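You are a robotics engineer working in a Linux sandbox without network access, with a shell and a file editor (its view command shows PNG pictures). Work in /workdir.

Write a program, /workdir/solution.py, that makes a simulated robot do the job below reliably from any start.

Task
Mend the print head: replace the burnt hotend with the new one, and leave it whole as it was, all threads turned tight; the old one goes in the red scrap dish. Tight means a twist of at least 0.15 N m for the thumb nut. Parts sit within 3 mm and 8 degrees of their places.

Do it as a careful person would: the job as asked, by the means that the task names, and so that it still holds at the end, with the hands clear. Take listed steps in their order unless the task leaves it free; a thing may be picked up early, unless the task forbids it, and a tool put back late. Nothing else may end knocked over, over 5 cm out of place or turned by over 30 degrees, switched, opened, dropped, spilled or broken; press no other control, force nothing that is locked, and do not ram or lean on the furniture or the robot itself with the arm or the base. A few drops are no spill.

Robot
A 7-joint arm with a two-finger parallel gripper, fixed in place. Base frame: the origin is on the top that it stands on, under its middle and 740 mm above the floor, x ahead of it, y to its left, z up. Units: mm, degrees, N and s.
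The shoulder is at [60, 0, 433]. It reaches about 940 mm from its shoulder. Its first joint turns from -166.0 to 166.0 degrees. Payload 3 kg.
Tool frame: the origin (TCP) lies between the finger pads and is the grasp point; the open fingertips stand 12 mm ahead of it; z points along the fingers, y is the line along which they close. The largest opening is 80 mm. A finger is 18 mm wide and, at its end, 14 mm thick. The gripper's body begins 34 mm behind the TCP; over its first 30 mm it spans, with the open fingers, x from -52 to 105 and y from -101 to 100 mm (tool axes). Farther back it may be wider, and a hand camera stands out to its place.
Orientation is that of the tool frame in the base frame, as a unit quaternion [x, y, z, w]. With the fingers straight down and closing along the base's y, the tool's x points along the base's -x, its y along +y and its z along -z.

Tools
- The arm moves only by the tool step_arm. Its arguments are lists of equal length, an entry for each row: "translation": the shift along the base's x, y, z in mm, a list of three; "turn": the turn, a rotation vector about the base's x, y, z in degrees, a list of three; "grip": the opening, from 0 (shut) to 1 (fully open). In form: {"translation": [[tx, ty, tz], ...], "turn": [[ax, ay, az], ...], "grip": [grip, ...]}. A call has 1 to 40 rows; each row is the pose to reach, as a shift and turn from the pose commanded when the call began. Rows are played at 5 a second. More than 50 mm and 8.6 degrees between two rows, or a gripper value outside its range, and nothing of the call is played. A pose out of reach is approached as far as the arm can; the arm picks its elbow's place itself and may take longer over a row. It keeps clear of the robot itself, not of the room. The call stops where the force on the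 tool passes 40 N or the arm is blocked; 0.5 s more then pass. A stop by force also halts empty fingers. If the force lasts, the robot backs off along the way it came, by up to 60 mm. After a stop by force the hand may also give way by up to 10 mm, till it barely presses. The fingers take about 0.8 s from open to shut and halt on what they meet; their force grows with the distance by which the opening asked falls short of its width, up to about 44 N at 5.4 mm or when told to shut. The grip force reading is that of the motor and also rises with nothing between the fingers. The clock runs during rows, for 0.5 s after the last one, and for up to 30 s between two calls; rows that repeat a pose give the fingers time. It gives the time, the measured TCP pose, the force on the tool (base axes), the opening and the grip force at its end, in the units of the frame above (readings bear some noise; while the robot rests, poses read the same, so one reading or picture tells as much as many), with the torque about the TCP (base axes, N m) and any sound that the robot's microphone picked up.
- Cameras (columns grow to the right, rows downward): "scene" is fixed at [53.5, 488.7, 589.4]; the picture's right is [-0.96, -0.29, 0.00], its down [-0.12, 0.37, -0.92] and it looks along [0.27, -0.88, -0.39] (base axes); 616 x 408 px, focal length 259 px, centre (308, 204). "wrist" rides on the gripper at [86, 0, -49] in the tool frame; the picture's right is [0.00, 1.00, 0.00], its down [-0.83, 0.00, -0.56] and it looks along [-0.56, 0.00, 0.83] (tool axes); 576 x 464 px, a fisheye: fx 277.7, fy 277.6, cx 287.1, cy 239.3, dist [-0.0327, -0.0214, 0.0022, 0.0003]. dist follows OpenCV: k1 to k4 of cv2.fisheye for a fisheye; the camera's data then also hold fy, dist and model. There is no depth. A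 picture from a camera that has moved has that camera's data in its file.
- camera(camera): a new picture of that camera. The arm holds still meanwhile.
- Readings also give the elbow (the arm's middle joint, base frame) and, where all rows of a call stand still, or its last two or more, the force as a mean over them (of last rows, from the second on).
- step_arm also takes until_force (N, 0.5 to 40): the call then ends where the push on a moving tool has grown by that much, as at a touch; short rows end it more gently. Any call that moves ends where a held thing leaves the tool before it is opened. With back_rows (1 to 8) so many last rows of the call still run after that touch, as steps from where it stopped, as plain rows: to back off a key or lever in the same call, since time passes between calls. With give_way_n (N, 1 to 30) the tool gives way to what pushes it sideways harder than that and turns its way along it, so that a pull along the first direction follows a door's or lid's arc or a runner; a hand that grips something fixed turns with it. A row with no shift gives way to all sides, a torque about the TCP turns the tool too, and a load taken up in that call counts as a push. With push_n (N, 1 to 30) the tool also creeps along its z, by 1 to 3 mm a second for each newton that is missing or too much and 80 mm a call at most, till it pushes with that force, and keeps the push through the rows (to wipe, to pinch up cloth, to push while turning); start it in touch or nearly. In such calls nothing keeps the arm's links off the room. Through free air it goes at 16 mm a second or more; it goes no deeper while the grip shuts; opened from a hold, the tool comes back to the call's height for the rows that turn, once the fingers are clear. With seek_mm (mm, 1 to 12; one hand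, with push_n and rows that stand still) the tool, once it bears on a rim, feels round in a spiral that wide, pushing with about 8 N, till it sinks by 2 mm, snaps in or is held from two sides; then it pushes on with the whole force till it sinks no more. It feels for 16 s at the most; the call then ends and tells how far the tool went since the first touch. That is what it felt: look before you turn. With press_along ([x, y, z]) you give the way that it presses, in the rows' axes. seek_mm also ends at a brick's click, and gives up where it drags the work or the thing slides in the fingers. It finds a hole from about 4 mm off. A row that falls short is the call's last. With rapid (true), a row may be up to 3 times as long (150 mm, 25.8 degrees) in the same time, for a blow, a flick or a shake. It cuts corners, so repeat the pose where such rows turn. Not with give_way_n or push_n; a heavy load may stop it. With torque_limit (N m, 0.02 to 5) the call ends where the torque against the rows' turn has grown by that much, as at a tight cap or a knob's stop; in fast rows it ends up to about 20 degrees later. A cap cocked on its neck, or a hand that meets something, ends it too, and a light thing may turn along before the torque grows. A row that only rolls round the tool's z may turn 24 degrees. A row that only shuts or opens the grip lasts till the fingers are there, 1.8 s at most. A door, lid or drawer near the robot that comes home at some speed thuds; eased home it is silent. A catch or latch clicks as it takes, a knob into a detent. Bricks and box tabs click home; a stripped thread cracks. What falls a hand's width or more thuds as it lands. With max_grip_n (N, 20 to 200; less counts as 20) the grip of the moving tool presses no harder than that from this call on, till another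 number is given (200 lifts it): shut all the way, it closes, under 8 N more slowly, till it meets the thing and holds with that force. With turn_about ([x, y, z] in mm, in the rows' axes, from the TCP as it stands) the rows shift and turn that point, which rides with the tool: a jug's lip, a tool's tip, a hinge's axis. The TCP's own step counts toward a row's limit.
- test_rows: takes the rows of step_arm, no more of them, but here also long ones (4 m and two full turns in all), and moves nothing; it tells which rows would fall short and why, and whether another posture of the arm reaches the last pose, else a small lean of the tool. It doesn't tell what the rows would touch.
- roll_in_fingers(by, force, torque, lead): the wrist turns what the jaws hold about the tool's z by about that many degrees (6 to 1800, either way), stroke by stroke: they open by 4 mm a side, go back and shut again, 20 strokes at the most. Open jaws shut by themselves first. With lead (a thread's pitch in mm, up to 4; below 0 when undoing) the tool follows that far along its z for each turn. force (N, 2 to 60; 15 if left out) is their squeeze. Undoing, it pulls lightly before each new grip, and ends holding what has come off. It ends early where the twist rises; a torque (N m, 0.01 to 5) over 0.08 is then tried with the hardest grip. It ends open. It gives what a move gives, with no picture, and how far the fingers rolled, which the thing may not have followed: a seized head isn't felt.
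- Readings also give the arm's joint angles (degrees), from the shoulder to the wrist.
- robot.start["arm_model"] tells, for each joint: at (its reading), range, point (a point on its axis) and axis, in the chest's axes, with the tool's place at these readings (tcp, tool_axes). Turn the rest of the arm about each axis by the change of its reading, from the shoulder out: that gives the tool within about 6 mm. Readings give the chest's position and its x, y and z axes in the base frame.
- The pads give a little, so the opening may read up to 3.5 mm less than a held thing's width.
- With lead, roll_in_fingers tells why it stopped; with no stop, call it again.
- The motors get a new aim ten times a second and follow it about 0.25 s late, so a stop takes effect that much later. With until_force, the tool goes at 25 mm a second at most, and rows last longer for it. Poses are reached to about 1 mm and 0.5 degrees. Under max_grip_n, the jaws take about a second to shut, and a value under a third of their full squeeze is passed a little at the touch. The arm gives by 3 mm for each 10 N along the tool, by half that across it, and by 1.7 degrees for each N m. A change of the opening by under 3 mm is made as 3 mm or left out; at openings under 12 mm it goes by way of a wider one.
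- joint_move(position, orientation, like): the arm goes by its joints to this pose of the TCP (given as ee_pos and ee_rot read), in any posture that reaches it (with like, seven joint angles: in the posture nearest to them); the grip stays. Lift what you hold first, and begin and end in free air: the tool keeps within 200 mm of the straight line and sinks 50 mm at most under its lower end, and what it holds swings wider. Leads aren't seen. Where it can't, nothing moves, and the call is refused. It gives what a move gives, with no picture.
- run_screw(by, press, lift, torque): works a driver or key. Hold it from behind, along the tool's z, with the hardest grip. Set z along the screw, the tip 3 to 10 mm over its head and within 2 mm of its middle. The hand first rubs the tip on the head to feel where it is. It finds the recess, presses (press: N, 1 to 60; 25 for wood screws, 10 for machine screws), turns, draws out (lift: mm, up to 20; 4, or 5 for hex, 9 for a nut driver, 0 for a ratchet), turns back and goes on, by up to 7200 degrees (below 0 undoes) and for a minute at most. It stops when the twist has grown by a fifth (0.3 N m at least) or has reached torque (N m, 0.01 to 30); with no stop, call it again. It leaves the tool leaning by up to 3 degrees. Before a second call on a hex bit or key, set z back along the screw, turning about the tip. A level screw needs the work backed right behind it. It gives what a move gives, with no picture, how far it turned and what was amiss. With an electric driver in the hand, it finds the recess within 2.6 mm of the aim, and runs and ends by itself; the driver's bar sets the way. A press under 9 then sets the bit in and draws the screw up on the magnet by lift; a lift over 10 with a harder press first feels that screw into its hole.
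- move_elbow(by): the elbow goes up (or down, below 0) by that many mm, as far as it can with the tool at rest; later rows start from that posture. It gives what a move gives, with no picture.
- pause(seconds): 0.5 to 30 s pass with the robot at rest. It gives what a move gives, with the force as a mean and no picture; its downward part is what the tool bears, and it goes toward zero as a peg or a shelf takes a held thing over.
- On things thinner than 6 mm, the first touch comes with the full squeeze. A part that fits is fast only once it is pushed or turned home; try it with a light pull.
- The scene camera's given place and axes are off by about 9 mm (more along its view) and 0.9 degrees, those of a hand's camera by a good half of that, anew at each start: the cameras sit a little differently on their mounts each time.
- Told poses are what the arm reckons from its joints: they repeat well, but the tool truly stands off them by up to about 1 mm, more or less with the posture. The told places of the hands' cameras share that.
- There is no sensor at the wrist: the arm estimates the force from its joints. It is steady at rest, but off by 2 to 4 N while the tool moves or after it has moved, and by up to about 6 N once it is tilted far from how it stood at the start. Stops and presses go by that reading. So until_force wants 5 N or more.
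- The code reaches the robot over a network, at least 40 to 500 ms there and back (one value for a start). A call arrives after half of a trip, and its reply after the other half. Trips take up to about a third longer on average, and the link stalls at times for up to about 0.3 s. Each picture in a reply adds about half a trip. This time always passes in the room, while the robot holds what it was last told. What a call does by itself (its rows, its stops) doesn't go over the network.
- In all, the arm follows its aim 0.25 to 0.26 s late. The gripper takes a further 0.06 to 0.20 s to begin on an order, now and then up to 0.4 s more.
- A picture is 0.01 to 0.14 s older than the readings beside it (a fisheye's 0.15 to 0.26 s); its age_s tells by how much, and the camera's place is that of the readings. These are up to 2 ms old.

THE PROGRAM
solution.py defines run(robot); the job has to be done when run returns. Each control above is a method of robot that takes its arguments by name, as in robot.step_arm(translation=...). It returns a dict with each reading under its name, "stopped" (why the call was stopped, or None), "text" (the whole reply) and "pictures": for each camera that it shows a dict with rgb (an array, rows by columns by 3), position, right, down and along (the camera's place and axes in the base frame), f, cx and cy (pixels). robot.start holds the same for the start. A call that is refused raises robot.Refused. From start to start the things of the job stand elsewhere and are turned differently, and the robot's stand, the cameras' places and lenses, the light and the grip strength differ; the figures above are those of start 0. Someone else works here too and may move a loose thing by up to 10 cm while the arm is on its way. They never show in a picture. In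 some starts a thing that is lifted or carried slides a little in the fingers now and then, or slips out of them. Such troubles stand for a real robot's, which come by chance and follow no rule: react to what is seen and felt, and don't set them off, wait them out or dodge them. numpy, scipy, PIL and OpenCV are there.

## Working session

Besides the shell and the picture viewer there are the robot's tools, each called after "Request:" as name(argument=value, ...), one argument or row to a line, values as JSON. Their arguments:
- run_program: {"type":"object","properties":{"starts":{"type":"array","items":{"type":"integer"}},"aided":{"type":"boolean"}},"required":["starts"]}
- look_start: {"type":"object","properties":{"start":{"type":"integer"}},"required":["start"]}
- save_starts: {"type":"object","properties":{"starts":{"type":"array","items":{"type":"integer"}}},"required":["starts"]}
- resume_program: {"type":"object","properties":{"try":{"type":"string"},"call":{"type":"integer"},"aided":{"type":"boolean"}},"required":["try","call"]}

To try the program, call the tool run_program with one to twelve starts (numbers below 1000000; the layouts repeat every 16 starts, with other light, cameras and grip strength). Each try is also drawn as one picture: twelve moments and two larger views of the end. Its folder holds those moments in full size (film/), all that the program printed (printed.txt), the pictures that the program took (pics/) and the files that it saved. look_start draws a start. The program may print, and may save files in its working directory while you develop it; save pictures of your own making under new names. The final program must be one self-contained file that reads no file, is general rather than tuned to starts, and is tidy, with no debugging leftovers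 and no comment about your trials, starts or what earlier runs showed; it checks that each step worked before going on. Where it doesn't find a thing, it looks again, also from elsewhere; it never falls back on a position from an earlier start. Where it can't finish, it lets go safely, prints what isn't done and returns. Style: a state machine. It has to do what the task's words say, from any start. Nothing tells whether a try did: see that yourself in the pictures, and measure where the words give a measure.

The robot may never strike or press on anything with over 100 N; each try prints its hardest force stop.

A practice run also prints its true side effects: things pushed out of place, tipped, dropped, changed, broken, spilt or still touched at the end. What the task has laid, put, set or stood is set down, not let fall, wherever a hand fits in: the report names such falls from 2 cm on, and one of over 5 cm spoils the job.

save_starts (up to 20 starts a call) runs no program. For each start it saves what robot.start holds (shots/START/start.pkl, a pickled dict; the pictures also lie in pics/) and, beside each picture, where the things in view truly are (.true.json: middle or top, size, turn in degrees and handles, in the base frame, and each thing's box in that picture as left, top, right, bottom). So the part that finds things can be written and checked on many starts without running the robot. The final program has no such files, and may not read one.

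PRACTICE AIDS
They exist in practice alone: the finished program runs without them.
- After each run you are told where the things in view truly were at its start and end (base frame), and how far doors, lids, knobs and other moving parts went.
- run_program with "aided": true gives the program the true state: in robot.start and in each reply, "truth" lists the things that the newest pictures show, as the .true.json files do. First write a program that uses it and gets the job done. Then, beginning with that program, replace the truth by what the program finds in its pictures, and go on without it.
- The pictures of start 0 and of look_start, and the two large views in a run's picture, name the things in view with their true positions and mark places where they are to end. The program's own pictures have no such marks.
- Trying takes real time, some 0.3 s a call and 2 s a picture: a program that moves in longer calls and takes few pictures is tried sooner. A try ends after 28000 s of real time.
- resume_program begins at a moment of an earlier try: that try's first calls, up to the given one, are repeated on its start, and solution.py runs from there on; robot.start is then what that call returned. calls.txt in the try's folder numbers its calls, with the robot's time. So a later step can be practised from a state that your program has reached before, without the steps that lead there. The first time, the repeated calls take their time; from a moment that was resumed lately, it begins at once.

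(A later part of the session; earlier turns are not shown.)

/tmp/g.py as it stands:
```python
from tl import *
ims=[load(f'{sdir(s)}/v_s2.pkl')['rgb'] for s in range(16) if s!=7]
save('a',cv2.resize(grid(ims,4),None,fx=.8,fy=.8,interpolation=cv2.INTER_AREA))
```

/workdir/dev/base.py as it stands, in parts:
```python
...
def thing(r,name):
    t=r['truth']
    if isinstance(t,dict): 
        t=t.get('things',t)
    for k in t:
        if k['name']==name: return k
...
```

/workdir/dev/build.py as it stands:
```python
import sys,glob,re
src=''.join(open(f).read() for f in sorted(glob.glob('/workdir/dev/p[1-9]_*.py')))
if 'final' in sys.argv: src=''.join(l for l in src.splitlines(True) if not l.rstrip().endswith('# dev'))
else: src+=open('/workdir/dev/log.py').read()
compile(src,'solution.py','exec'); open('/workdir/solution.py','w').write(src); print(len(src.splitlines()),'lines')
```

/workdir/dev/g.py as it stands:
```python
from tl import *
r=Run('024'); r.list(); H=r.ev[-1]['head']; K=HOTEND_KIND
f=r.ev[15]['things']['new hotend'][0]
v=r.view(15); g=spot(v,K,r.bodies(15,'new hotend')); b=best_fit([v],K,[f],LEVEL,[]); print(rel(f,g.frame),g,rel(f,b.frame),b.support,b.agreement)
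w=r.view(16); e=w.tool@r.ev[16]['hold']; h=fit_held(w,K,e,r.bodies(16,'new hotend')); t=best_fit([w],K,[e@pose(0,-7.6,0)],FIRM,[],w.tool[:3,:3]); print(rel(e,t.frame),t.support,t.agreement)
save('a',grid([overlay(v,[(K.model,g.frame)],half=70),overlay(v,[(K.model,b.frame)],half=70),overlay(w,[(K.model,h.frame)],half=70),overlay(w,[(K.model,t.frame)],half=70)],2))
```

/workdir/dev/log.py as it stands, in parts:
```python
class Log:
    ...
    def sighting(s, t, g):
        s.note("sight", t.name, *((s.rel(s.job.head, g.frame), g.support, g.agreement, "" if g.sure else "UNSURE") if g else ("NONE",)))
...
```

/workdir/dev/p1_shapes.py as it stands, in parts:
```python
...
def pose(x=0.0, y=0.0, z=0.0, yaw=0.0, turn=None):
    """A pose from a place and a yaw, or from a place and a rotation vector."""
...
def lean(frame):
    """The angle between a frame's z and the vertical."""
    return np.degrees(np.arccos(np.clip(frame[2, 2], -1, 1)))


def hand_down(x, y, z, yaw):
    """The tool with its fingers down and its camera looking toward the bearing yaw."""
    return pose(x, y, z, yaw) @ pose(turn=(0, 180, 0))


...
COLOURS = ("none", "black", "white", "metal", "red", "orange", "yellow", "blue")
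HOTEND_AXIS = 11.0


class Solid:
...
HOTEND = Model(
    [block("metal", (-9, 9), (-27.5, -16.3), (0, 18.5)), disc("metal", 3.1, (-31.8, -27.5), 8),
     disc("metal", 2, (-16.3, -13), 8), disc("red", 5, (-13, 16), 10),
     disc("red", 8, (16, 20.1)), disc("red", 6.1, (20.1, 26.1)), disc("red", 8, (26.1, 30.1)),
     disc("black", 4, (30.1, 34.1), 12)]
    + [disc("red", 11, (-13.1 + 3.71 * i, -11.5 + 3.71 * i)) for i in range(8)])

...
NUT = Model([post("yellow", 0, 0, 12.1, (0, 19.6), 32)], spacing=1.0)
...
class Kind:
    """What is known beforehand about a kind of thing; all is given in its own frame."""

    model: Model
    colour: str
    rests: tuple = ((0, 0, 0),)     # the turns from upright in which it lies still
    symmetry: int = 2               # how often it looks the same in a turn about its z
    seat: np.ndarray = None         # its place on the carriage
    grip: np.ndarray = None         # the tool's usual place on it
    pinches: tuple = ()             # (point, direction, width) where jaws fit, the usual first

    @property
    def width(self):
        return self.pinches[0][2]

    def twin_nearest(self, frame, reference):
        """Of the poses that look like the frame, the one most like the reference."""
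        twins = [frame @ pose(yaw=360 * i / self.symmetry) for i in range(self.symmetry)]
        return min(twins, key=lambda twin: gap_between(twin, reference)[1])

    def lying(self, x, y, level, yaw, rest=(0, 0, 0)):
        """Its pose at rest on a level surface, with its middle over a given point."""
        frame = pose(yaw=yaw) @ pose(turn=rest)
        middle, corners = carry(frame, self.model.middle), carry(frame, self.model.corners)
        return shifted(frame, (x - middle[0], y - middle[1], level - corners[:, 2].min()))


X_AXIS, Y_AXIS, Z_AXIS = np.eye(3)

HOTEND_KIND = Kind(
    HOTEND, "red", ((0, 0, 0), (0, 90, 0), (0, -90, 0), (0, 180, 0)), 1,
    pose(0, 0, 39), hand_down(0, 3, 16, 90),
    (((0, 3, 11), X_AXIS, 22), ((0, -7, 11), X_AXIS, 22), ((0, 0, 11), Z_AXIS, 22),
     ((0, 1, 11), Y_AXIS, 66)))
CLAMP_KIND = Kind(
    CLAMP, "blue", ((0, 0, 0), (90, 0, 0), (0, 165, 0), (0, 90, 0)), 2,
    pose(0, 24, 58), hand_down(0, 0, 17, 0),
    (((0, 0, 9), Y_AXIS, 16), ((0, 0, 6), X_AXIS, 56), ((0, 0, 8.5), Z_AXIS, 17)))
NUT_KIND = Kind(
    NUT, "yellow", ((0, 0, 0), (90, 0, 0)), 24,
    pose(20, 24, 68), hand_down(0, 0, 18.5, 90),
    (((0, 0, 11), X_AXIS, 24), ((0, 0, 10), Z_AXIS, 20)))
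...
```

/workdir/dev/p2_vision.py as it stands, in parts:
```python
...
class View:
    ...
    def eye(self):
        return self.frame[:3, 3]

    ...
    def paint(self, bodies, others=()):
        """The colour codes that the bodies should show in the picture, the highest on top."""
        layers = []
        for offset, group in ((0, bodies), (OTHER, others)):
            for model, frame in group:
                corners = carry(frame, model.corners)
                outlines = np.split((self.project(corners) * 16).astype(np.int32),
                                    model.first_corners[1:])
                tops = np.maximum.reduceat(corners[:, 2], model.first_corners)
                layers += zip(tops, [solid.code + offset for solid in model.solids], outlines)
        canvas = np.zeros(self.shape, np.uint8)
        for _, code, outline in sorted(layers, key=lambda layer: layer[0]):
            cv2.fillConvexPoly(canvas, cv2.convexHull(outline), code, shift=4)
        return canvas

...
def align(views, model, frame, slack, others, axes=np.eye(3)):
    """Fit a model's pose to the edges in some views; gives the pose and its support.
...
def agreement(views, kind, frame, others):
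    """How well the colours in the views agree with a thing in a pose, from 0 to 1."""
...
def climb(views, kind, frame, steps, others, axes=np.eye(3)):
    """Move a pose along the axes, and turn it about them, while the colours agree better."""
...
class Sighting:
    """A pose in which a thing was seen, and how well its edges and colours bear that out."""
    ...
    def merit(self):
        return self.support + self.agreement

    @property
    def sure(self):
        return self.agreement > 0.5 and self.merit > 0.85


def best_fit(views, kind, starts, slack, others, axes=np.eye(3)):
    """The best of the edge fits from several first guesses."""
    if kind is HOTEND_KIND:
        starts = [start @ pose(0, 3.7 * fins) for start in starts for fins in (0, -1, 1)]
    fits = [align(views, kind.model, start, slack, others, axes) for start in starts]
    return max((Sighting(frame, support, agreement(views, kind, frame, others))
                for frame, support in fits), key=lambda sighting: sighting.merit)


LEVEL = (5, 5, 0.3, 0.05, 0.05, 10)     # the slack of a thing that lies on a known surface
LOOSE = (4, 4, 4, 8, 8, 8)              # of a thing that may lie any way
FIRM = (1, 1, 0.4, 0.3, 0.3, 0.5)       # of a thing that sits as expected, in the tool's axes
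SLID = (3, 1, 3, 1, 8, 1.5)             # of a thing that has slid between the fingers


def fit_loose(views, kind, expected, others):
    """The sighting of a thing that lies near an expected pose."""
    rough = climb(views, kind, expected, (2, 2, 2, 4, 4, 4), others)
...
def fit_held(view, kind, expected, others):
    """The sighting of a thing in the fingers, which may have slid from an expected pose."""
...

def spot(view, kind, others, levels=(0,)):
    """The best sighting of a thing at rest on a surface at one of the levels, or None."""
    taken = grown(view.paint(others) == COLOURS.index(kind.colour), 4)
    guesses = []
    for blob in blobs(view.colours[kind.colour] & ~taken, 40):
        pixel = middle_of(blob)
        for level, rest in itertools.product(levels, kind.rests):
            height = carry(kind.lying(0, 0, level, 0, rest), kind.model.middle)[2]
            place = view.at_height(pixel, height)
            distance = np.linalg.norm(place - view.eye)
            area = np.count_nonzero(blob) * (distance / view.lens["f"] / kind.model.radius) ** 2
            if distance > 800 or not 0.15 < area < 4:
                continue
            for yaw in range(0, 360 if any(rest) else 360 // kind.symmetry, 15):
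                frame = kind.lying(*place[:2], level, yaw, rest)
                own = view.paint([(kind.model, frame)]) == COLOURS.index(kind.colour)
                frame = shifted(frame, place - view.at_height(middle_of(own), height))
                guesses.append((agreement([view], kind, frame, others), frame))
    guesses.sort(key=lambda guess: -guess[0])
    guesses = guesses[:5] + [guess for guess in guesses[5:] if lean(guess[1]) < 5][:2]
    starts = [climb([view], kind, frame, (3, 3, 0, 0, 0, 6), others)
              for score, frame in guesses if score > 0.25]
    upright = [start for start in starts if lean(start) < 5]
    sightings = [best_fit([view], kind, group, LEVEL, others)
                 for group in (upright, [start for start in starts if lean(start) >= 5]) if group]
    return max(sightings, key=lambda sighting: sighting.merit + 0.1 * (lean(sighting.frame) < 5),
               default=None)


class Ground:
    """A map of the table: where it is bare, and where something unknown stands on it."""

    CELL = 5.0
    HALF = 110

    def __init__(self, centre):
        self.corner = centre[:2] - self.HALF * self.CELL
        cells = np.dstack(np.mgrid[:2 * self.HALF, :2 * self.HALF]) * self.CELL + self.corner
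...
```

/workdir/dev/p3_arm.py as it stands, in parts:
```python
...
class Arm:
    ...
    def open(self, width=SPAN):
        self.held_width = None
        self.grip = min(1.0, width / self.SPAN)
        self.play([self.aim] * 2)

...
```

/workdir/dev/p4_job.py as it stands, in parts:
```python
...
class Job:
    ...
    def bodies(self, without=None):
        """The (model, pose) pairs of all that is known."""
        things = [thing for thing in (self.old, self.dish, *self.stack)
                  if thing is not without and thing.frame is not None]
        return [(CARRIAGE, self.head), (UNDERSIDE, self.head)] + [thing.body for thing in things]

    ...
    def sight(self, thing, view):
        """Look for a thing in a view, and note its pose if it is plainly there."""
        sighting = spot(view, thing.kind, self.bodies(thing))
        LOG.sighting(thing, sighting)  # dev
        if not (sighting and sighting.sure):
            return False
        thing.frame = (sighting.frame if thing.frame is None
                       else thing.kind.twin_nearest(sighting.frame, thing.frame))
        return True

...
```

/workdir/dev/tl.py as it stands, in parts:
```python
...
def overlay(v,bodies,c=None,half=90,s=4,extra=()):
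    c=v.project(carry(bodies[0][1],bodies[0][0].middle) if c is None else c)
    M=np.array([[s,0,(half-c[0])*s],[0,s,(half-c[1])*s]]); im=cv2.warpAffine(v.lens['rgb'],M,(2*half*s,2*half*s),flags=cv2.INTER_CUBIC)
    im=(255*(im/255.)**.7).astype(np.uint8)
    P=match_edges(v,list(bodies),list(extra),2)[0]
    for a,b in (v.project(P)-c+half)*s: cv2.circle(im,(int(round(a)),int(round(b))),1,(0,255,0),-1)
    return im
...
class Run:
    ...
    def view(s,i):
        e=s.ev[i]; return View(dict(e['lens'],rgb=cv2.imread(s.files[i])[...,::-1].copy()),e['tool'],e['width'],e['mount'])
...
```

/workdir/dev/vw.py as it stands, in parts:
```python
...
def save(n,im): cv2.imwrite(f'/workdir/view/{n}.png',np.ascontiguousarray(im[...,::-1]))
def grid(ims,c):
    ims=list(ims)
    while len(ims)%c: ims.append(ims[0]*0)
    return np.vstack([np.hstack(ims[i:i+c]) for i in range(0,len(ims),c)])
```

View /workdir/view/a.png

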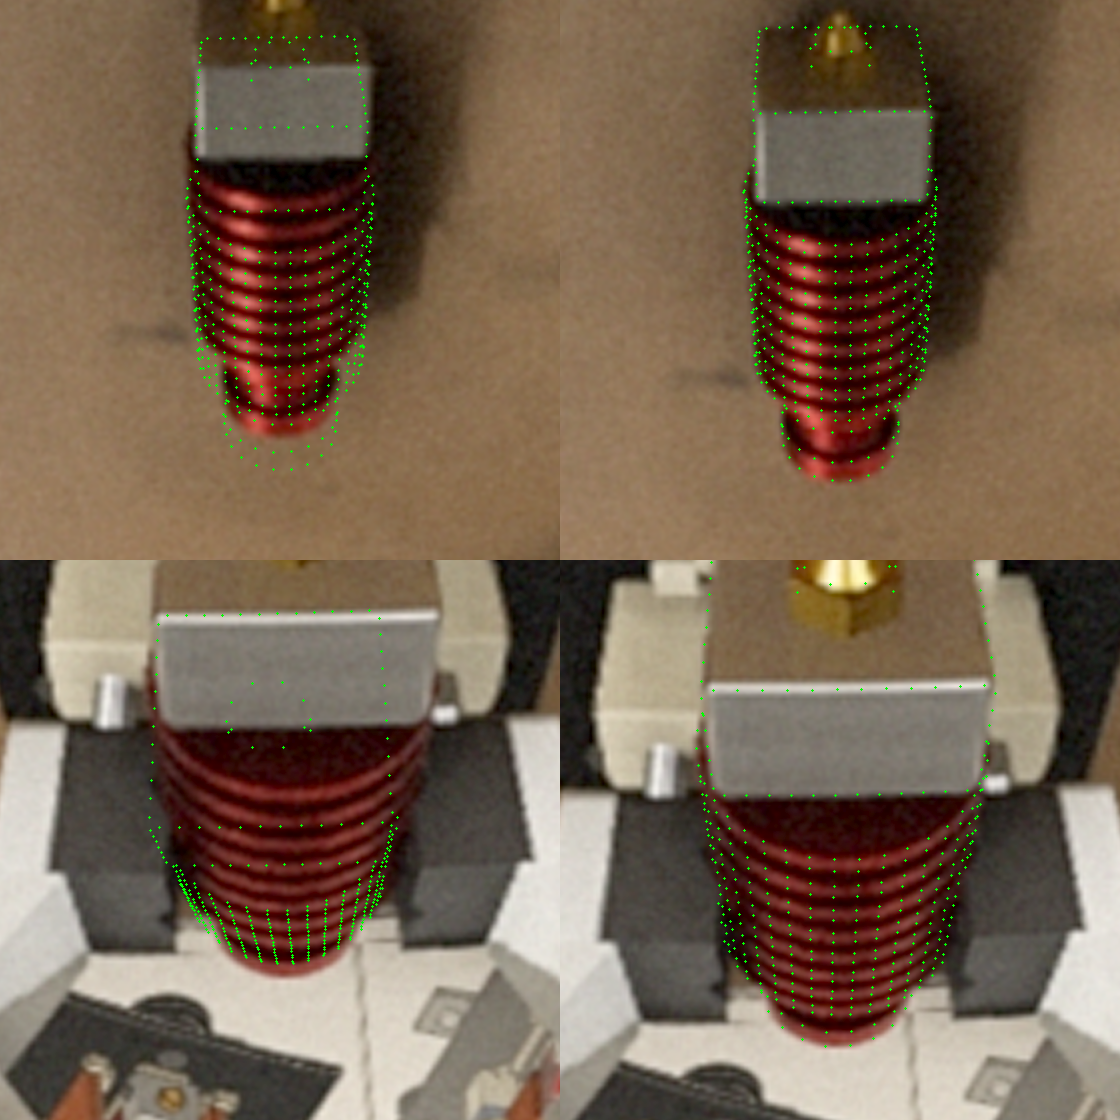

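```bash
cd /workdir/dev; python - <<'E'
s=open('p2_vision.py').read()
s=s.replace('''the bodies should show in the picture, the highest on top."""''','''the bodies should show; the high and near solids come on top."""''')
s=s.replace('''                tops = np.maximum.reduceat(corners[:, 2], model.first_corners)
                layers += zip(tops, [solid.code + offset for solid in model.solids], outlines)
''','''                low = np.minimum.reduceat(corners, model.first_corners)
                high = np.maximum.reduceat(corners, model.first_corners)
                ranks = high[:, 2] - np.linalg.norm(((low + high) / 2 - self.eye)[:, :2], axis=1) / 2
                layers += zip(ranks, [solid.code + offset for solid in model.solids], outlines)
''')
s=s.replace('others, levels=(0,)):','others, expected=None, levels=(0,)):')
s=s.replace('''    upright = [start for''','''    if expected is not None:
        starts.append(expected)
    upright = [start for''')
open('p2_vision.py','w').write(s)
s=open('p4_job.py').read()
s=s.replace('sighting = spot(view, thing.kind, self.bodies(thing))','sighting = spot(view, thing.kind, self.bodies(thing), thing.frame)')
open('p4_job.py','w').write(s)
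E
python g.py | tail -5; python t1.py | cut -c1-170; python build.py
```

```text
[  0.26   0.39  22.03  -0.44 180.     0.  ] Sighting(frame=array([[ -0.18,   0.98,   0.  , 241.74],
       [  0.98,   0.18,   0.  , 370.87],
       [  0.  ,   0.  ,  -1.  ,  21.9 ],
       [  0.  ,   0.  ,   0.  ,   1.  ]]), support=np.float64(0.6938251704871915), agreement=np.float64(0.8192797301708192)) [ 0.27  0.44 -0.02  0.    0.    0.26] 0.7596350015601271 0.8049175708045653
[-0.8  -6.46 -0.4  -0.02  0.09  0.01] 0.7174954113978729 0.6252542717656631
0 [2. 3. 0.] [-4.  1.  0.] [-3. -1.  0.] head [ 0.13 -0.79  0.04] mount [-3.44 -2.64 -0.44 -0.77 -0.08 -0.82] sup [0.6  0.59 0.61 0.53 0.53] 0.7 1.8
    s2 dish [-2.86  2.65  0.78] 0.45 0.94 hot [ 0.5  -0.09 -0.05  0.   -0.    0.73] 0.45 0.73 2.5
    c0 dish [0.34 2.09 0.56] 0.42 0.97 hot [ 0.13 -0.39 -0.06  0.   -0.    0.06] 0.55 0.81 2.5
1 [ 2. 13.  3.] [6. 5. 3.] [-8.  7. -3.] head [-0.01  0.33  0.33] mount [-9.96 -6.09 10.3  -0.85  0.37 -0.03] sup [0.64 0.66 0.63 0.57 0.54] 0.5 1.9
    s2 dish [0.44 2.49 0.71] 0.41 0.92 hot [ 0.3  -1.25  0.    0.    0.    0.3 ] 0.46 0.64 2.6
    c0 dish [0.83 1.64 0.95] 0.42 0.69 hot [ 0.42 -1.3   0.04 -0.   -0.    0.74] 0.43 0.76 2.5
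2 [-3. -8.  0.] [-4. -5.  0.] [ 5. -5.  0.] head [0.25 0.94 0.35] mount [ 6.01  1.22 -5.45 -0.86 -0.11 -0.16] sup [0.62 0.63 0.63 0.56 0.4 ] 0.8 1.8
    s2 dish [2.06 3.93 0.58] 0.55 0.95 hot [-1.22 -0.97 -0.01 -0.   -0.    2.27] 0.27 0.56 2.6
    c0 dish [1.54 3.12 0.44] 0.47 0.96 hot [-0.97 -0.4  -0.03 -0.   -0.    1.23] 0.33 0.61 2.5
3 [  3. -15.   3.] [ 5. -9. -3.] [11. -5.  3.] head [-0.93 -0.03  0.02] mount [ 6.1   3.85 -4.28 -0.05  0.98  0.2 ] sup [0.68 0.68 0.73 0.59 0.54] 0.8 1.9
    s2 dish [ -1.58   1.73 179.74] 0.38 0.92 hot [ 0.39 -0.97 -0.    0.   -0.    0.47] 0.57 0.77 2.5
    c0 dish [-2.39  1.19 -0.2 ] 0.35 0.91 hot [ 0.75 -1.07 -0.11 -0.    0.    0.75] 0.78 0.83 2.7
4 [ 8.  4. -3.] [15. -2. -3.] [ 3.  4. -3.] head [ 0.76 -0.38  0.11] mount [-0.15 -1.9   9.83 -0.32  0.45  0.24] sup [0.69 0.64 0.71 0.53 0.51] 0.8 1.8
    s2 dish [-0.26  1.15  0.61] 0.42 0.96 0.6
    c0 dish [-0.58  2.9   0.58] 0.31 0.94 0.6
5 [ 3.  3. -3.] [ 4.  3. -3.] [-1.  4. -3.] head [-0.32  0.39 -0.06] mount [-2.67 -0.03 -0.99  0.11  0.49 -0.06] sup [0.7  0.68 0.72 0.56 0.57] 0.6 1.7
    s2 dish [-2.12  2.68  0.32] 0.44 0.94 hot [-0.08 -1.97  0.02  0.    0.   -0.06] 0.58 0.76 2.4
    c0 dish [-2.52  2.98  0.08] 0.4 0.95 hot [-0.04 -1.4   0.   -0.    0.   -0.16] 0.7 0.81 2.4
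6 [ 6. -6.  3.] [ 7. -0. -3.] [ 7.  2. -3.] head [0.1  0.49 0.1 ] mount [ 8.06 -1.9  -5.86 -0.56 -0.23  0.03] sup [0.53 0.54 0.58 0.49 0.51] 0.6 1.9
    s2 dish [-0.48  3.49  0.65] 0.34 0.93 hot [ 0.7  -0.91 -0.02  0.   -0.    0.34] 0.44 0.78 2.4
    c0 dish [0.07 2.5  0.02] 0.35 0.93 hot [ 0.31 -0.46 -0.07 -0.   -0.    0.64] 0.58 0.78 2.7
8 [2. 2. 0.] [ 1. -1.  0.] [-0. -1.  0.] head [-0.27 -0.52  0.1 ] mount [-1.05  0.61  4.51 -0.2  -0.1  -0.41] sup [0.67 0.67 0.7  0.55 0.55] 0.8 1.9
    s2 dish [ 0.54  2.89 -0.17] 0.44 0.95 hot [ 0.57  0.24  0.01  0.   -0.   -0.2 ] 0.58 0.77 2.6
    c0 dish [-0.12 -0.69 -0.27] 0.41 0.96 hot [ 0.7  -0.14 -0.09 -0.   -0.    0.06] 0.7 0.77 2.5
9 [3. 3. 0.] [4. 3. 0.] [-0.  4.  0.] head [-0.22  0.17  0.04] mount [-4.63 -3.58 -0.69 -0.4   0.74  0.22] sup [0.59 0.58 0.62 0.53 0.5 ] 0.7 1.8
    s2 dish [  -2.62    2.82 -179.69] 0.34 0.91 hot [-10.04  -0.15  10.99  -1.39  89.99   1.39] 0.46 0.65 2.7
    c0 dish [-2.32  0.77 -0.39] 0.39 0.92 hot [ 0.46  0.8  -0.02  0.   -0.    1.21] 0.5 0.57 2.6
10 [4. 6. 3.] [ 3.  4. -3.] [-4.  6. -3.] head [ 0.3  -1.4  -0.09] mount [-3.54 -3.28  2.47 -0.05 -0.08  0.11] sup [0.64 0.65 0.68 0.53 0.52] 0.9 1.8
    s2 dish [-1.33  1.74 -0.  ] 0.4 0.95 hot [ 0.34  0.77 -0.02 -0.   -0.   -0.47] 0.48 0.68 2.7
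    c0 dish [-1.44  1.08  0.11] 0.27 0.93 hot [-0.4   0.11 -0.02  0.   -0.   -0.8 ] 0.58 0.75 2.8
11 [ 2.  5. -3.] [ 2.  3. -3.] [-1.  3. -3.] head [ 1.1  -0.16 -0.1 ] mount [-2.35 -1.73  1.3  -0.3   0.15  0.04] sup [0.67 0.7  0.72 0.59 0.56] 0.8 1.9
    s2 dish [-0.73  1.85  0.41] 0.53 0.95 hot [ 0.31  1.16  0.03 -0.    0.    0.56] 0.57 0.68 2.7
    c0 dish [-0.45  1.29  0.36] 0.37 0.96 hot [ 0.41  1.01 -0.03 -0.    0.    0.88] 0.75 0.78 2.6
12 [ 6. 10. -3.] [10.  6. -3.] [-1. 10. -3.] head [ 0.83 -0.13 -0.03] mount [-0.98 -6.03  6.27 -0.22 -0.18  0.56] sup [0.68 0.68 0.69 0.55 0.51] 0.9 1.8
    s2 dish [0.03 1.6  0.03] 0.42 0.93 hot [ 0.01 -1.26 -0.    0.   -0.    0.67] 0.56 0.67 2.7
    c0 dish [ 0.1   1.58 -0.07] 0.44 0.94 hot [-0.28 -1.11 -0.11  0.   -0.    0.65] 0.74 0.78 2.7
13 [ 4. 11.  3.] [ 1.  2. -3.] [-6.  4. -3.] head [-1.71  0.62 -0.03] mount [-4.45  0.65  9.9  -0.04  0.04 -0.15] sup [0.65 0.69 0.69 0.57 0.56] 0.6 1.8
    s2 dish [-1.25  3.53  1.07] 0.4 0.96 hot [ 1.01 -2.77  0.03 -0.    0.    0.17] 0.49 0.78 2.2
    c0 dish [-0.55  2.73  1.17] 0.33 0.97 hot [ 1.32 -1.61  0.04 -0.   -0.   -0.04] 0.54 0.81 2.4
14 [8. 6. 0.] [11.  6.  0.] [1. 9. 0.] head [ 0.36 -0.68 -0.13] mount [-3.11 -3.59 -0.35  0.48  0.53  0.54] sup [0.67 0.68 0.7  0.52 0.53] 0.8 1.9
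    s2 dish [  -1.1     1.57 -179.95] 0.35 0.93 hot [-1.09  0.73  0.01 -0.   -0.   -0.58] 0.53 0.78 2.4
    c0 dish [ -1.11   1.37 179.85] 0.4 0.93 hot [-0.95  0.33  0.04 -0.    0.   -0.25] 0.58 0.79 2.3
15 [ 8.  2. -3.] [ 9. -1. -3.] [ 3.  6. -3.] head [ 0.23 -0.28 -0.14] mount [ 1.41 -2.67  3.36 -0.09  0.24  0.04] sup [0.67 0.69 0.73 0.54 0.51] 0.8 1.8
    s2 dish [-1.69  0.58  0.74] 0.41 0.93 hot [ 0.43 -0.74 -0.01 -0.   -0.   -0.22] 0.51 0.76 2.3
    c0 dish [-0.84  0.01  0.2 ] 0.49 0.94 hot [ 1.23 -0.86 -0.   -0.    0.    0.01] 0.65 0.79 2.4
1625 lines
```

Request:
resume_program(
  try="024_start14",
  call=0,
  aided=true,
)

```text
refused: call: 1 to 113 in that try
```

```bash
cd /workdir; cat > dev/s.sh <<'E'
#!/bin/bash
for d in /workdir/runs/$1*; do echo "== $d"; grep -v '^      pic' $d/log.txt | grep -v '^        \.' | grep -v '^choose\|^lift' | cut -c1-${2:-200}; done
E
chmod +x dev/s.sh; dev/s.sh 025 | tail -n +22
```

```text
grep: /workdir/runs/025*/log.txt: No such file or directory
```

```bash
cd /workdir/dev; python - <<'E'
s=open('p1_shapes.py').read()
a=s.index('HOTEND_KIND = Kind('); b=s.index('CLAMP_KIND = Kind(')
s=s[:a]+'''HOTEND_KIND = Kind(
    HOTEND, "red", ((0, 0, 0),), 1,
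    pose(0, 0, 39), hand_down(0, 3, 16, 90),
    (((0, 3, 11), X_AXIS, 22), ((0, -7, 11), X_AXIS, 22), ((0, 0, 11), Z_AXIS, 22),
     ((0, 1, 11), Y_AXIS, 66)),
    (pose(y=FIN_PITCH), pose(y=-FIN_PITCH),
     *[pose(z=HOTEND_AXIS, turn=(0, roll, 0)) @ pose(z=-HOTEND_AXIS) for roll in (90, 180, 270)]))
'''+s[b:]
s=s.replace('HOTEND_AXIS = 11.0\n','HOTEND_AXIS = 11.0\nFIN_PITCH = 3.71\n').replace('(-13.1 + 3.71 * i, -11.5 + 3.71 * i)','(-13.1 + FIN_PITCH * i, -11.5 + FIN_PITCH * i)')
s=s.replace('''where jaws fit, the usual first
''','''where jaws fit, the usual first
    lookalikes: tuple = ()          # changes of pose that a fit may mistake for none
''')
open('p1_shapes.py','w').write(s)
s=open('p2_vision.py').read()
a=s.index('def best_fit('); b=s.index('LEVEL = (')
s=s[:a]+'''def best_fit(views, kind, starts, slack, others, axes=np.eye(3)):
    """The best of the edge fits from several first guesses, and from poses that look alike."""
    def best_from(guesses):
        fits = [align(views, kind.model, guess, slack, others, axes) for guess in guesses]
        return max((Sighting(frame, support, agreement(views, kind, frame, others))
                    for frame, support in fits), key=lambda sighting: sighting.merit)

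    best = best_from(starts)
    for _ in range(3 if kind.lookalikes else 0):
        rival = best_from([best.frame @ change for change in kind.lookalikes])
        if rival.merit < best.merit + 0.01:
            break
        best = rival
    return best


'''+s[b:]
s=s.replace('''        return self.support + self.agreement
''','''        """All else being equal, a thing is taken to be upright."""
        return self.support + self.agreement + 0.1 * (lean(self.frame) < 30)
''').replace('self.agreement > 0.5 and self.merit > 0.85','self.agreement > 0.5 and self.support + self.agreement > 0.85')
a=s.index('    guesses = guesses[:5] +'); b=s.index('class Ground:')
s=s[:a]+'''    guesses = guesses[:4] + [guess for guess in guesses[4:] if lean(guess[1]) < 5][:1]
    starts = [climb([view], kind, frame, (3, 3, 0, 0, 0, 6), others)
              for score, frame in guesses if score > 0.25]
    if expected is not None:
        starts.append(expected)
    return best_fit([view], kind, starts, LEVEL, others) if starts else None


'''+s[b:]
open('p2_vision.py','w').write(s)
E
python g.py | tail -5; python t1.py | grep hot | sed 's/.*hot//' | paste - - ; python build.py
```

```text
[ 0.25  2.17  0.11  0.   -0.    0.22] Sighting(frame=array([[  0.17,   0.98,  -0.  , 243.49],
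       [ -0.98,   0.17,  -0.  , 371.19],
       [  0.  ,   0.  ,   1.  ,  -0.03],
       [  0.  ,   0.  ,   0.  ,   1.  ]]), support=np.float64(0.6001823553919265), agreement=np.float64(0.8009000457054459)) [ 0.27  0.44 -0.02  0.    0.    0.26] 0.7596350015601271 0.8049175708045653
[-0.8  -6.46 -0.4  -0.02  0.09  0.01] 0.7174954113978729 0.6252542717656631
 [ 0.5  -0.09 -0.05  0.   -0.    0.73] 0.45 0.73 1.3	 [ 0.13 -0.39 -0.06  0.   -0.    0.06] 0.55 0.81 1.3
 [ 0.3  -1.4  -0.    0.    0.    0.13] 0.45 0.64 1.3	 [ 0.44 -1.36  0.03 -0.   -0.    0.93] 0.43 0.76 1.3
 [-1.22 -0.97 -0.01 -0.   -0.    2.27] 0.27 0.56 1.4	 [-0.97 -0.4  -0.03 -0.   -0.    1.23] 0.33 0.61 1.3
 [ 0.4  -1.12 -0.    0.   -0.    0.47] 0.57 0.77 1.2	 [ 0.75 -1.07 -0.11 -0.    0.    0.75] 0.78 0.83 1.2
 [-0.08 -2.01  0.02  0.    0.   -0.09] 0.58 0.76 1.4	 [-0.04 -1.4   0.   -0.    0.   -0.16] 0.7 0.81 1.2
 [ 0.67 -0.97 -0.03  0.   -0.    0.48] 0.43 0.77 1.1	 [ 0.34 -0.46 -0.07 -0.   -0.    0.66] 0.59 0.78 1.2
 [ 0.57  0.24  0.01  0.   -0.   -0.2 ] 0.58 0.77 1.5	 [ 0.7  -0.14 -0.09 -0.   -0.    0.06] 0.7 0.77 1.4
 [ 0.97  1.08 -0.03 -0.   -0.    1.75] 0.46 0.59 1.3	 [ 0.47  0.87 -0.03  0.   -0.    1.2 ] 0.5 0.57 1.2
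 [ 0.34  1.01 -0.03 -0.   -0.   -0.46] 0.46 0.67 1.1	 [-0.39  0.19 -0.02  0.   -0.   -0.87] 0.57 0.75 1.1
 [ 0.31  1.16  0.02 -0.    0.    0.57] 0.58 0.68 1.2	 [ 0.41  1.01 -0.03 -0.    0.    0.88] 0.75 0.78 1.2
 [ 0.01 -1.27 -0.    0.   -0.    0.61] 0.56 0.67 1.1	 [-0.28 -1.11 -0.11  0.   -0.    0.65] 0.74 0.78 1.1
 [ 1.02 -2.81  0.02 -0.    0.    0.17] 0.49 0.78 1.1	 [ 1.32 -1.7   0.04 -0.   -0.   -0.06] 0.54 0.81 1.1
 [-1.09  0.62 -0.   -0.    0.   -0.65] 0.53 0.78 1.1	 [-0.96  0.21  0.02 -0.    0.   -0.36] 0.56 0.8 1.2
 [ 0.44 -1.12 -0.    0.   -0.   -0.34] 0.48 0.76 1.1	 [ 1.25 -0.9  -0.01 -0.    0.   -0.07] 0.64 0.79 1.1
1633 lines
```

Request:
run_program(
  starts=[14],
  aided=true,
)

```text
start 14: the program ran to its end; ended at 1011 s after 419 calls; force stops 0; side effects: none; picture: runs/025_start14/film.png
truly, at the start (base frame, mm): new hotend middle [241.0, 370.0, 11.0], turned -80.0 degrees; hotend clamp middle [450.0, 268.0, 67.0], turned 0.0 degrees; thumb nut middle [470.0, 268.0, 78.0], turned 0.0 degrees; fan duct middle [450.0, 239.0, 55.0], turned 0.0 degrees; burnt hotend middle [450.0, 244.0, 50.0], turned 0.0 degrees; red scrap dish inside top [617.0, 251.0, 4.0], turned -17.0 degrees; leaflet middle [514.0, 559.0, 133.0], turned 7.0 degrees; red scrap dish middle [617.0, 251.0, 14.0], turned -17.0 degrees
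truly, at the end (base frame, mm): new hotend middle [450.0, 243.0, 50.0], turned 0.0 degrees; hotend clamp middle [451.0, 269.0, 67.0], turned 0.0 degrees; thumb nut middle [470.0, 268.0, 78.0], turned 110.0 degrees; fan duct middle [450.0, 239.0, 55.0], turned 0.0 degrees; burnt hotend middle [616.0, 251.0, 15.0], turned 1.0 degrees; red scrap dish inside top [617.0, 251.0, 4.0], turned -17.0 degrees; red scrap dish middle [617.0, 251.0, 14.0], turned -17.0 degrees; leaflet middle [514.0, 559.0, 133.0], turned 7.0 degrees; stepper motor middle [830.0, 107.0, 31.0], turned -10.0 degrees
Done: the new hotend is in, the head is whole, the burnt one is in the dish.
```

```bash
cd /workdir; dev/s.sh 025 | tail -n +24
```

```text
    gripped burnt hotend [ 0.37  0.16 -0.    0.    0.    0.08] 20.7 [-0.5  0.4  2.4]
discard burnt hotend call 84 t 314.2
    sight scrap dish [166.58   8.37   0.22   0.    -0.01 162.77] 0.47 0.96 
    sight scrap dish [166.52   7.66   0.46   0.01  -0.02 162.97] 0.45 0.97 
    down [166.26   7.74   3.9   -0.08  -0.08   0.08]
pick_up new hotend call 92 t 329.1
    sight new hotend [-209.68  126.42   -0.1     0.      0.    -79.91] 0.7 0.87 
    sight new hotend [-208.93  126.4    -0.2     0.      0.    -79.84] 0.75 0.81 
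    gripped new hotend [ 0.06 -0.24  0.03 -0.46  0.04 -0.11] 20.4 [0.4 1.5 1.1]
insert new hotend call 105 t 355.4
    firm [-0.23  0.65 -0.1   0.3  -0.    0.1 ] 0.7 0.6 slid [-0.23  0.91 -0.19  0.54 -0.09  0.13] 0.72 0.6
    held new hotend [-0.23  0.65 -0.1   0.3  -0.    0.1 ] vs usual [-0.27  0.08 -0.2   0.08  0.02  0.03] 0.7 0.6 
    walls [ 0.91 -0.39  0.92] [ 0.03  0.94  3.2   0.08 -0.14 -0.05]
    seated new hotend [ 0.13 -0.46 -0.6   0.08 -0.14 -0.05] from goal [ 0.13 -0.46 -0.6   0.08 -0.14 -0.05] [-0.9  1.   4.3]
verify new hotend call 120 t 382.1
    checked new hotend [ 0.34  0.04 -0.36  0.46 -0.65  0.09] 0.63 0.85 
pick_up clamp call 128 t 392.0
    sight clamp [ -79.73 -118.36   -0.34    0.      0.     29.93] 0.83 0.86 
    sight clamp [ -79.43 -118.72   -0.45    0.     -0.01   29.78] 0.73 0.91 
    gripped clamp [ 0.  0. -0.  0. -0.  0.] 15.4 [-0.2  1.4  0.1]
insert clamp call 140 t 413.4
    firm [-0.46  0.35  0.12 -0.01 -0.31  0.01] 0.73 0.93 slid [-0.26  0.35  0.01 -0.14 -0.68 -0.02] 0.76 0.93
    held clamp [-0.46  0.35  0.12 -0.01 -0.31  0.01] vs usual [-0.63  0.25  0.18 -0.12 -0.29  0.  ] 0.73 0.93 
    tried [-0.5   0.11  0.01  0.18] -> [-0.16  0.6  11.08  0.36] [ 0.8  1.  -0.2]
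    tried [-0.11  0.65  0.01  0.18] -> [0.14 0.6  1.88 0.36] [0.4 1.4 1.3]
    seated clamp [ 0.74  0.54 -0.12 -0.01 -0.29  0.36] from goal [ 1.24  0.43 -0.14 -0.05 -0.17  0.18] [0.6 1.9 0.2]
verify clamp call 154 t 434.9
    checked clamp [ 0.57  1.14 -0.24  1.46  0.48  0.46] 0.7 0.84 
pick_up thumb nut call 163 t 448.2
    sight thumb nut [  81.18 -118.72   -1.35    0.17    0.17  -44.2 ] 0.61 0.73 
    sight thumb nut [  80.07 -119.62   -0.03    0.      0.      4.77] 0.49 0.79 
    gripped thumb nut [ 0.  -0.   0.1  0.   0.  -0. ] 23.0 [0.3 1.7 1.5]
insert thumb nut call 176 t 470.0
    firm [0.63 0.06 0.   0.06 0.05 0.  ] 0.34 0.79 slid [-0.35  4.81 -1.72 -5.22 -0.17  0.02] 0.6 0.85
    held thumb nut [-0.35  4.81 -1.72 -5.22 -0.17  0.02] vs usual [-0.18  4.7  -1.75 -5.37 -0.38  0.08] 0.6 0.85 
park thumb nut call 179 t 473.9
    down [ -79.3  -119.53    0.3     4.71   -1.13  -14.88]
pick_up thumb nut call 186 t 487.1
    sight thumb nut [ -80.56 -121.92    0.23    4.73   -1.    -11.73] 0.69 0.89 
    sight thumb nut [ -80.74 -124.07    0.07    0.      0.      4.68] 0.59 0.84 
    gripped thumb nut [-0. -0. -0.  0.  0. -0.] 23.0 [0.7 2.3 0.9]
insert thumb nut call 199 t 509.5
    firm [ 0.03 -0.53 -0.07  0.08  0.    0.  ] 0.4 0.79 slid [-0.16  4.53 -1.64 -5.55 -0.36 -0.05] 0.45 0.86
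    held thumb nut [-0.16  4.53 -1.64 -5.55 -0.36 -0.05] vs usual [-0.61  4.77 -1.57 -5.56 -0.2  -0.06] 0.45 0.86 
park thumb nut call 202 t 512.6
    down [ -79.22 -119.61    0.37    4.46   -0.82  -15.17]
pick_up thumb nut call 209 t 525.9
    sight thumb nut [ -79.72 -122.74    0.31    4.47   -0.73  -12.86] 0.67 0.9 
    sight thumb nut [ -79.92 -124.54    0.06    0.      0.     -4.12] 0.61 0.84 
    gripped thumb nut [-0.  0. -0.  0.  0. -0.] 23.0 [ 0.8  2.1 -0.3]
insert thumb nut call 222 t 548.3
    firm [0.57 0.33 0.05 0.04 0.04 0.  ] 0.35 0.79 slid [-0.52  4.87 -1.57 -5.63  0.2  -0.02] 0.54 0.85
    held thumb nut [-0.52  4.87 -1.57 -5.63  0.2  -0.02] vs usual [ 0.01  4.93 -1.52 -5.76  0.01 -0.02] 0.54 0.85 
park thumb nut call 225 t 551.4
    down [ -79.18 -119.37    0.47    4.45   -0.59  -15.11]
pick_up thumb nut call 232 t 564.2
    sight thumb nut [ -80.81 -122.43    0.43    4.46   -0.54  -13.91] 0.64 0.87 
    sight thumb nut [ -80.67 -124.39   -0.      0.      0.      5.06] 0.66 0.86 
    gripped thumb nut [ 0.   0.   0.1  0.   0.  -0. ] 23.5 [1.6 1.5 1. ]
insert thumb nut call 245 t 586.5
    firm [ 0.72  0.03 -0.12  0.05  0.07 -0.  ] 0.36 0.81 slid [ 0.26  2.98 -1.32 -8.72  0.41  0.02] 0.53 0.89
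    held thumb nut [ 0.26  2.98 -1.32 -8.72  0.41  0.02] vs usual [-0.02  3.04 -1.13 -8.88  0.4   0.22] 0.53 0.89 
park thumb nut call 248 t 589.6
    down [ -79.98 -120.14    0.51    1.31    0.44  -14.99]
pick_up thumb nut call 255 t 602.1
    sight thumb nut [ -81.18 -121.9     0.43    1.32    0.42  -16.8 ] 0.61 0.86 
    sight thumb nut [ -81.07 -123.01    0.06    0.      0.      3.25] 0.6 0.83 
    gripped thumb nut [-0.1  -0.02 -0.    0.   -0.   -0.  ] 23.0 [ 0.3  1.8 -0.2]
insert thumb nut call 270 t 627.0
    firm [-0.2  -0.17  0.04  0.07  0.04 -0.  ] 0.36 0.79 slid [ -0.95   3.07  -1.03 -10.81   0.59  -0.13] 0.53 0.88
    held thumb nut [ -0.95   3.07  -1.03 -10.81   0.59  -0.13] vs usual [ -0.89   3.03  -0.97 -10.92   0.83  -0.17] 0.53 0.88 
park thumb nut call 273 t 630.1
    down [ -79.7  -120.4     0.58   -0.49    0.98  -15.03]
pick_up thumb nut call 280 t 642.7
    sight thumb nut [ -79.51 -123.01   -0.05    0.      0.      1.42] 0.65 0.86 
    sight thumb nut [ -79.75 -123.31    0.03    0.      0.    -15.04] 0.54 0.85 
    gripped thumb nut [ 0. -0.  0.  0.  0. -0.] 23.0 [1.3 2.7 0.6]
insert thumb nut call 293 t 664.7
    firm [-0.18 -0.44  0.02  0.1   0.05 -0.  ] 0.41 0.8 slid [-0.27  5.49 -2.21 -5.71 -0.48  0.22] 0.57 0.87
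    held thumb nut [-0.27  5.49 -2.21 -5.71 -0.48  0.22] vs usual [-0.35  5.02 -2.17 -5.68 -0.64  0.29] 0.57 0.87 
park thumb nut call 296 t 667.7
    down [ -79.66 -118.65   -0.04    4.52   -1.36  -14.7 ]
pick_up thumb nut call 303 t 680.7
    sight thumb nut [ -80.46 -121.73   -0.11    4.54   -1.27  -12.34] 0.71 0.89 
    sight thumb nut [ -81.38 -123.71    0.12    0.      0.      9.48] 0.59 0.82 
    sight thumb nut [ -81.36 -123.73   -0.      0.      0.     -0.26] 0.64 0.85 
    gripped thumb nut [-0.  0. -0. -0.  0.  0.] 23.0 [ 0.2  0.5 -0.7]
insert thumb nut call 320 t 708.5
    firm [-0.1  -0.72  0.01  0.15  0.03  0.  ] 0.41 0.79 slid [-0.77  8.46 -3.55  5.76 -0.55  0.  ] 0.58 0.85
    held thumb nut [-0.77  8.46 -3.55  5.76 -0.55  0.  ] vs usual [-0.91  8.75 -3.63  5.92 -0.52  0.02] 0.58 0.85 
park thumb nut call 323 t 711.6
    down [  79.89 -120.67   -3.92   -4.19    0.23  -15.03]
pick_up thumb nut call 330 t 724.9
    sight thumb nut [  78.67 -127.78   -0.08    0.      0.     -0.7 ] 0.66 0.81 
    sight thumb nut [  78.23 -128.36   -0.11    0.      0.    -16.33] 0.65 0.83 
    gripped thumb nut [-0.03  0.1   0.1  -0.   -0.    0.  ] 23.5 [1.2 1.1 0. ]
insert thumb nut call 343 t 746.1
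    firm [ 0.12 -0.46  0.06  0.13 -0.05  0.01] 0.49 0.81 slid [-0.84  4.93 -1.83 -5.38 -0.77  0.26] 0.51 0.86
    held thumb nut [ 0.12 -0.46  0.06  0.13 -0.05  0.01] vs usual [-0.24 -0.88 -0.24  0.03  0.01 -0.08] 0.49 0.81 
    tried [ 0.23 -1.1   0.02  0.01] -> [ 0.23 -1.29  5.36 -0.24] [-0.1  2.3  0.2]
    pull 0.1 4.73 [ 1.2  5.4 -9.4]
    seated thumb nut [  -0.16   -0.21    4.66    0.02   -0.02 -119.96] from goal [  -0.39    0.9     4.63   -0.06   -0.19 -119.97] [-0.5  2.4 -1.3]
tighten thumb nut call 353 t 764.0
verify thumb nut call 374 t 940.0
    checked thumb nut [-0.07  0.02  0.06  0.92 -0.81 -2.72] 0.58 0.81 
pick_up fan duct call 383 t 952.5
    sight fan duct [  -0.58 -119.79   -0.13    0.09    0.08  -14.85] 0.53 0.62 
    sight fan duct [  -0.58 -120.05   -0.32    0.08    0.08  -14.99] 0.7 0.74 
    gripped fan duct [ 0.09  0.02  0.1  -0.   -0.   -0.41] 40.9 [0.5 1.  0.4]
insert fan duct call 395 t 974.0
    firm [-0.24 -0.52  0.29  0.34 -0.07  0.16] 0.57 0.65 slid [-0.2  -0.28  0.45  1.04 -0.05 -0.12] 0.6 0.65
    held fan duct [-0.24 -0.52  0.29  0.34 -0.07  0.16] vs usual [ 0.05 -1.15  0.57  0.54 -0.38 -0.12] 0.57 0.65 
    tried [-0.04 -0.21 -0.49  0.21] -> [ 0.25 -0.28  1.18  0.29] [ 0.   2.2 -0.2]
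    press -0.4 1.26 [-5.8 -1.6 19.1]
    press -1.1 0.56 [-6.8 -2.1 21.7]
    press -1.1 0.56 [-7.8 -3.3 27.8]
    seated fan duct [ 0.31 -0.3   0.07  0.3  -0.29  0.12] from goal [ 0.35 -0.09  0.56  0.15 -0.25 -0.09] [-0.2  1.5  1.6]
verify fan duct call 408 t 995.2
    checked fan duct [-0.04 -0.16 -0.8  -0.85 -0.16  0.12] 0.63 0.78 
inspect  call 417 t 1005.9
```

```bash
cd /workdir/dev; cat > g.py <<'E'
from tl import *
r=Run('025'); K=NUT_KIND
idx=[i for i,e in enumerate(r.ev) if e['part']=='thumb nut']; print([(i,r.ev[i]['state']) for i in idx])
ins=[i for i in idx if r.ev[i]['state']=='insert']; ims=[]
v=r.view(8); ims.append(overlay(v,[(NUT,r.ev[8]['things']['thumb nut'][0])],half=60,s=5))
for i in ins[:2]:
    w=r.view(i); e=w.tool@r.ev[i]['hold']; ims.append(overlay(w,[(NUT,e)],half=60,s=5))
h=fit_held(w,K,e,r.bodies(i,'thumb nut')); ims.append(overlay(w,[(NUT,h.frame)],half=60,s=5))
i=ins[0]-1; v=r.view(i); g=spot(v,K,r.bodies(i,'thumb nut')); ims.append(overlay(v,[(NUT,g.frame)],half=60,s=5))
i=[i for i in idx if r.ev[i]['state']=='verify'][1]; v=r.view(i); ims.append(overlay(v,[(NUT,r.ev[8]['things']['thumb nut'][0])],half=60,s=5))
save('a',grid(ims,3))
E
python g.py
```

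```text
[(8, 'take_off'), (9, 'park'), (24, 'pick_up'), (25, 'pick_up'), (26, 'insert'), (27, 'park'), (28, 'pick_up'), (29, 'pick_up'), (30, 'insert'), (31, 'park'), (32, 'pick_up'), (33, 'pick_up'), (34, 'insert'), (35, 'park'), (36, 'pick_up'), (37, 'pick_up'), (38, 'insert'), (39, 'park'), (40, 'pick_up'), (41, 'pick_up'), (42, 'insert'), (43, 'park'), (44, 'pick_up'), (45, 'pick_up'), (46, 'insert'), (47, 'park'), (48, 'pick_up'), (49, 'pick_up'), (50, 'pick_up'), (51, 'insert'), (52, 'park'), (53, 'pick_up'), (54, 'pick_up'), (55, 'insert'), (56, 'verify'), (57, 'verify')]
```

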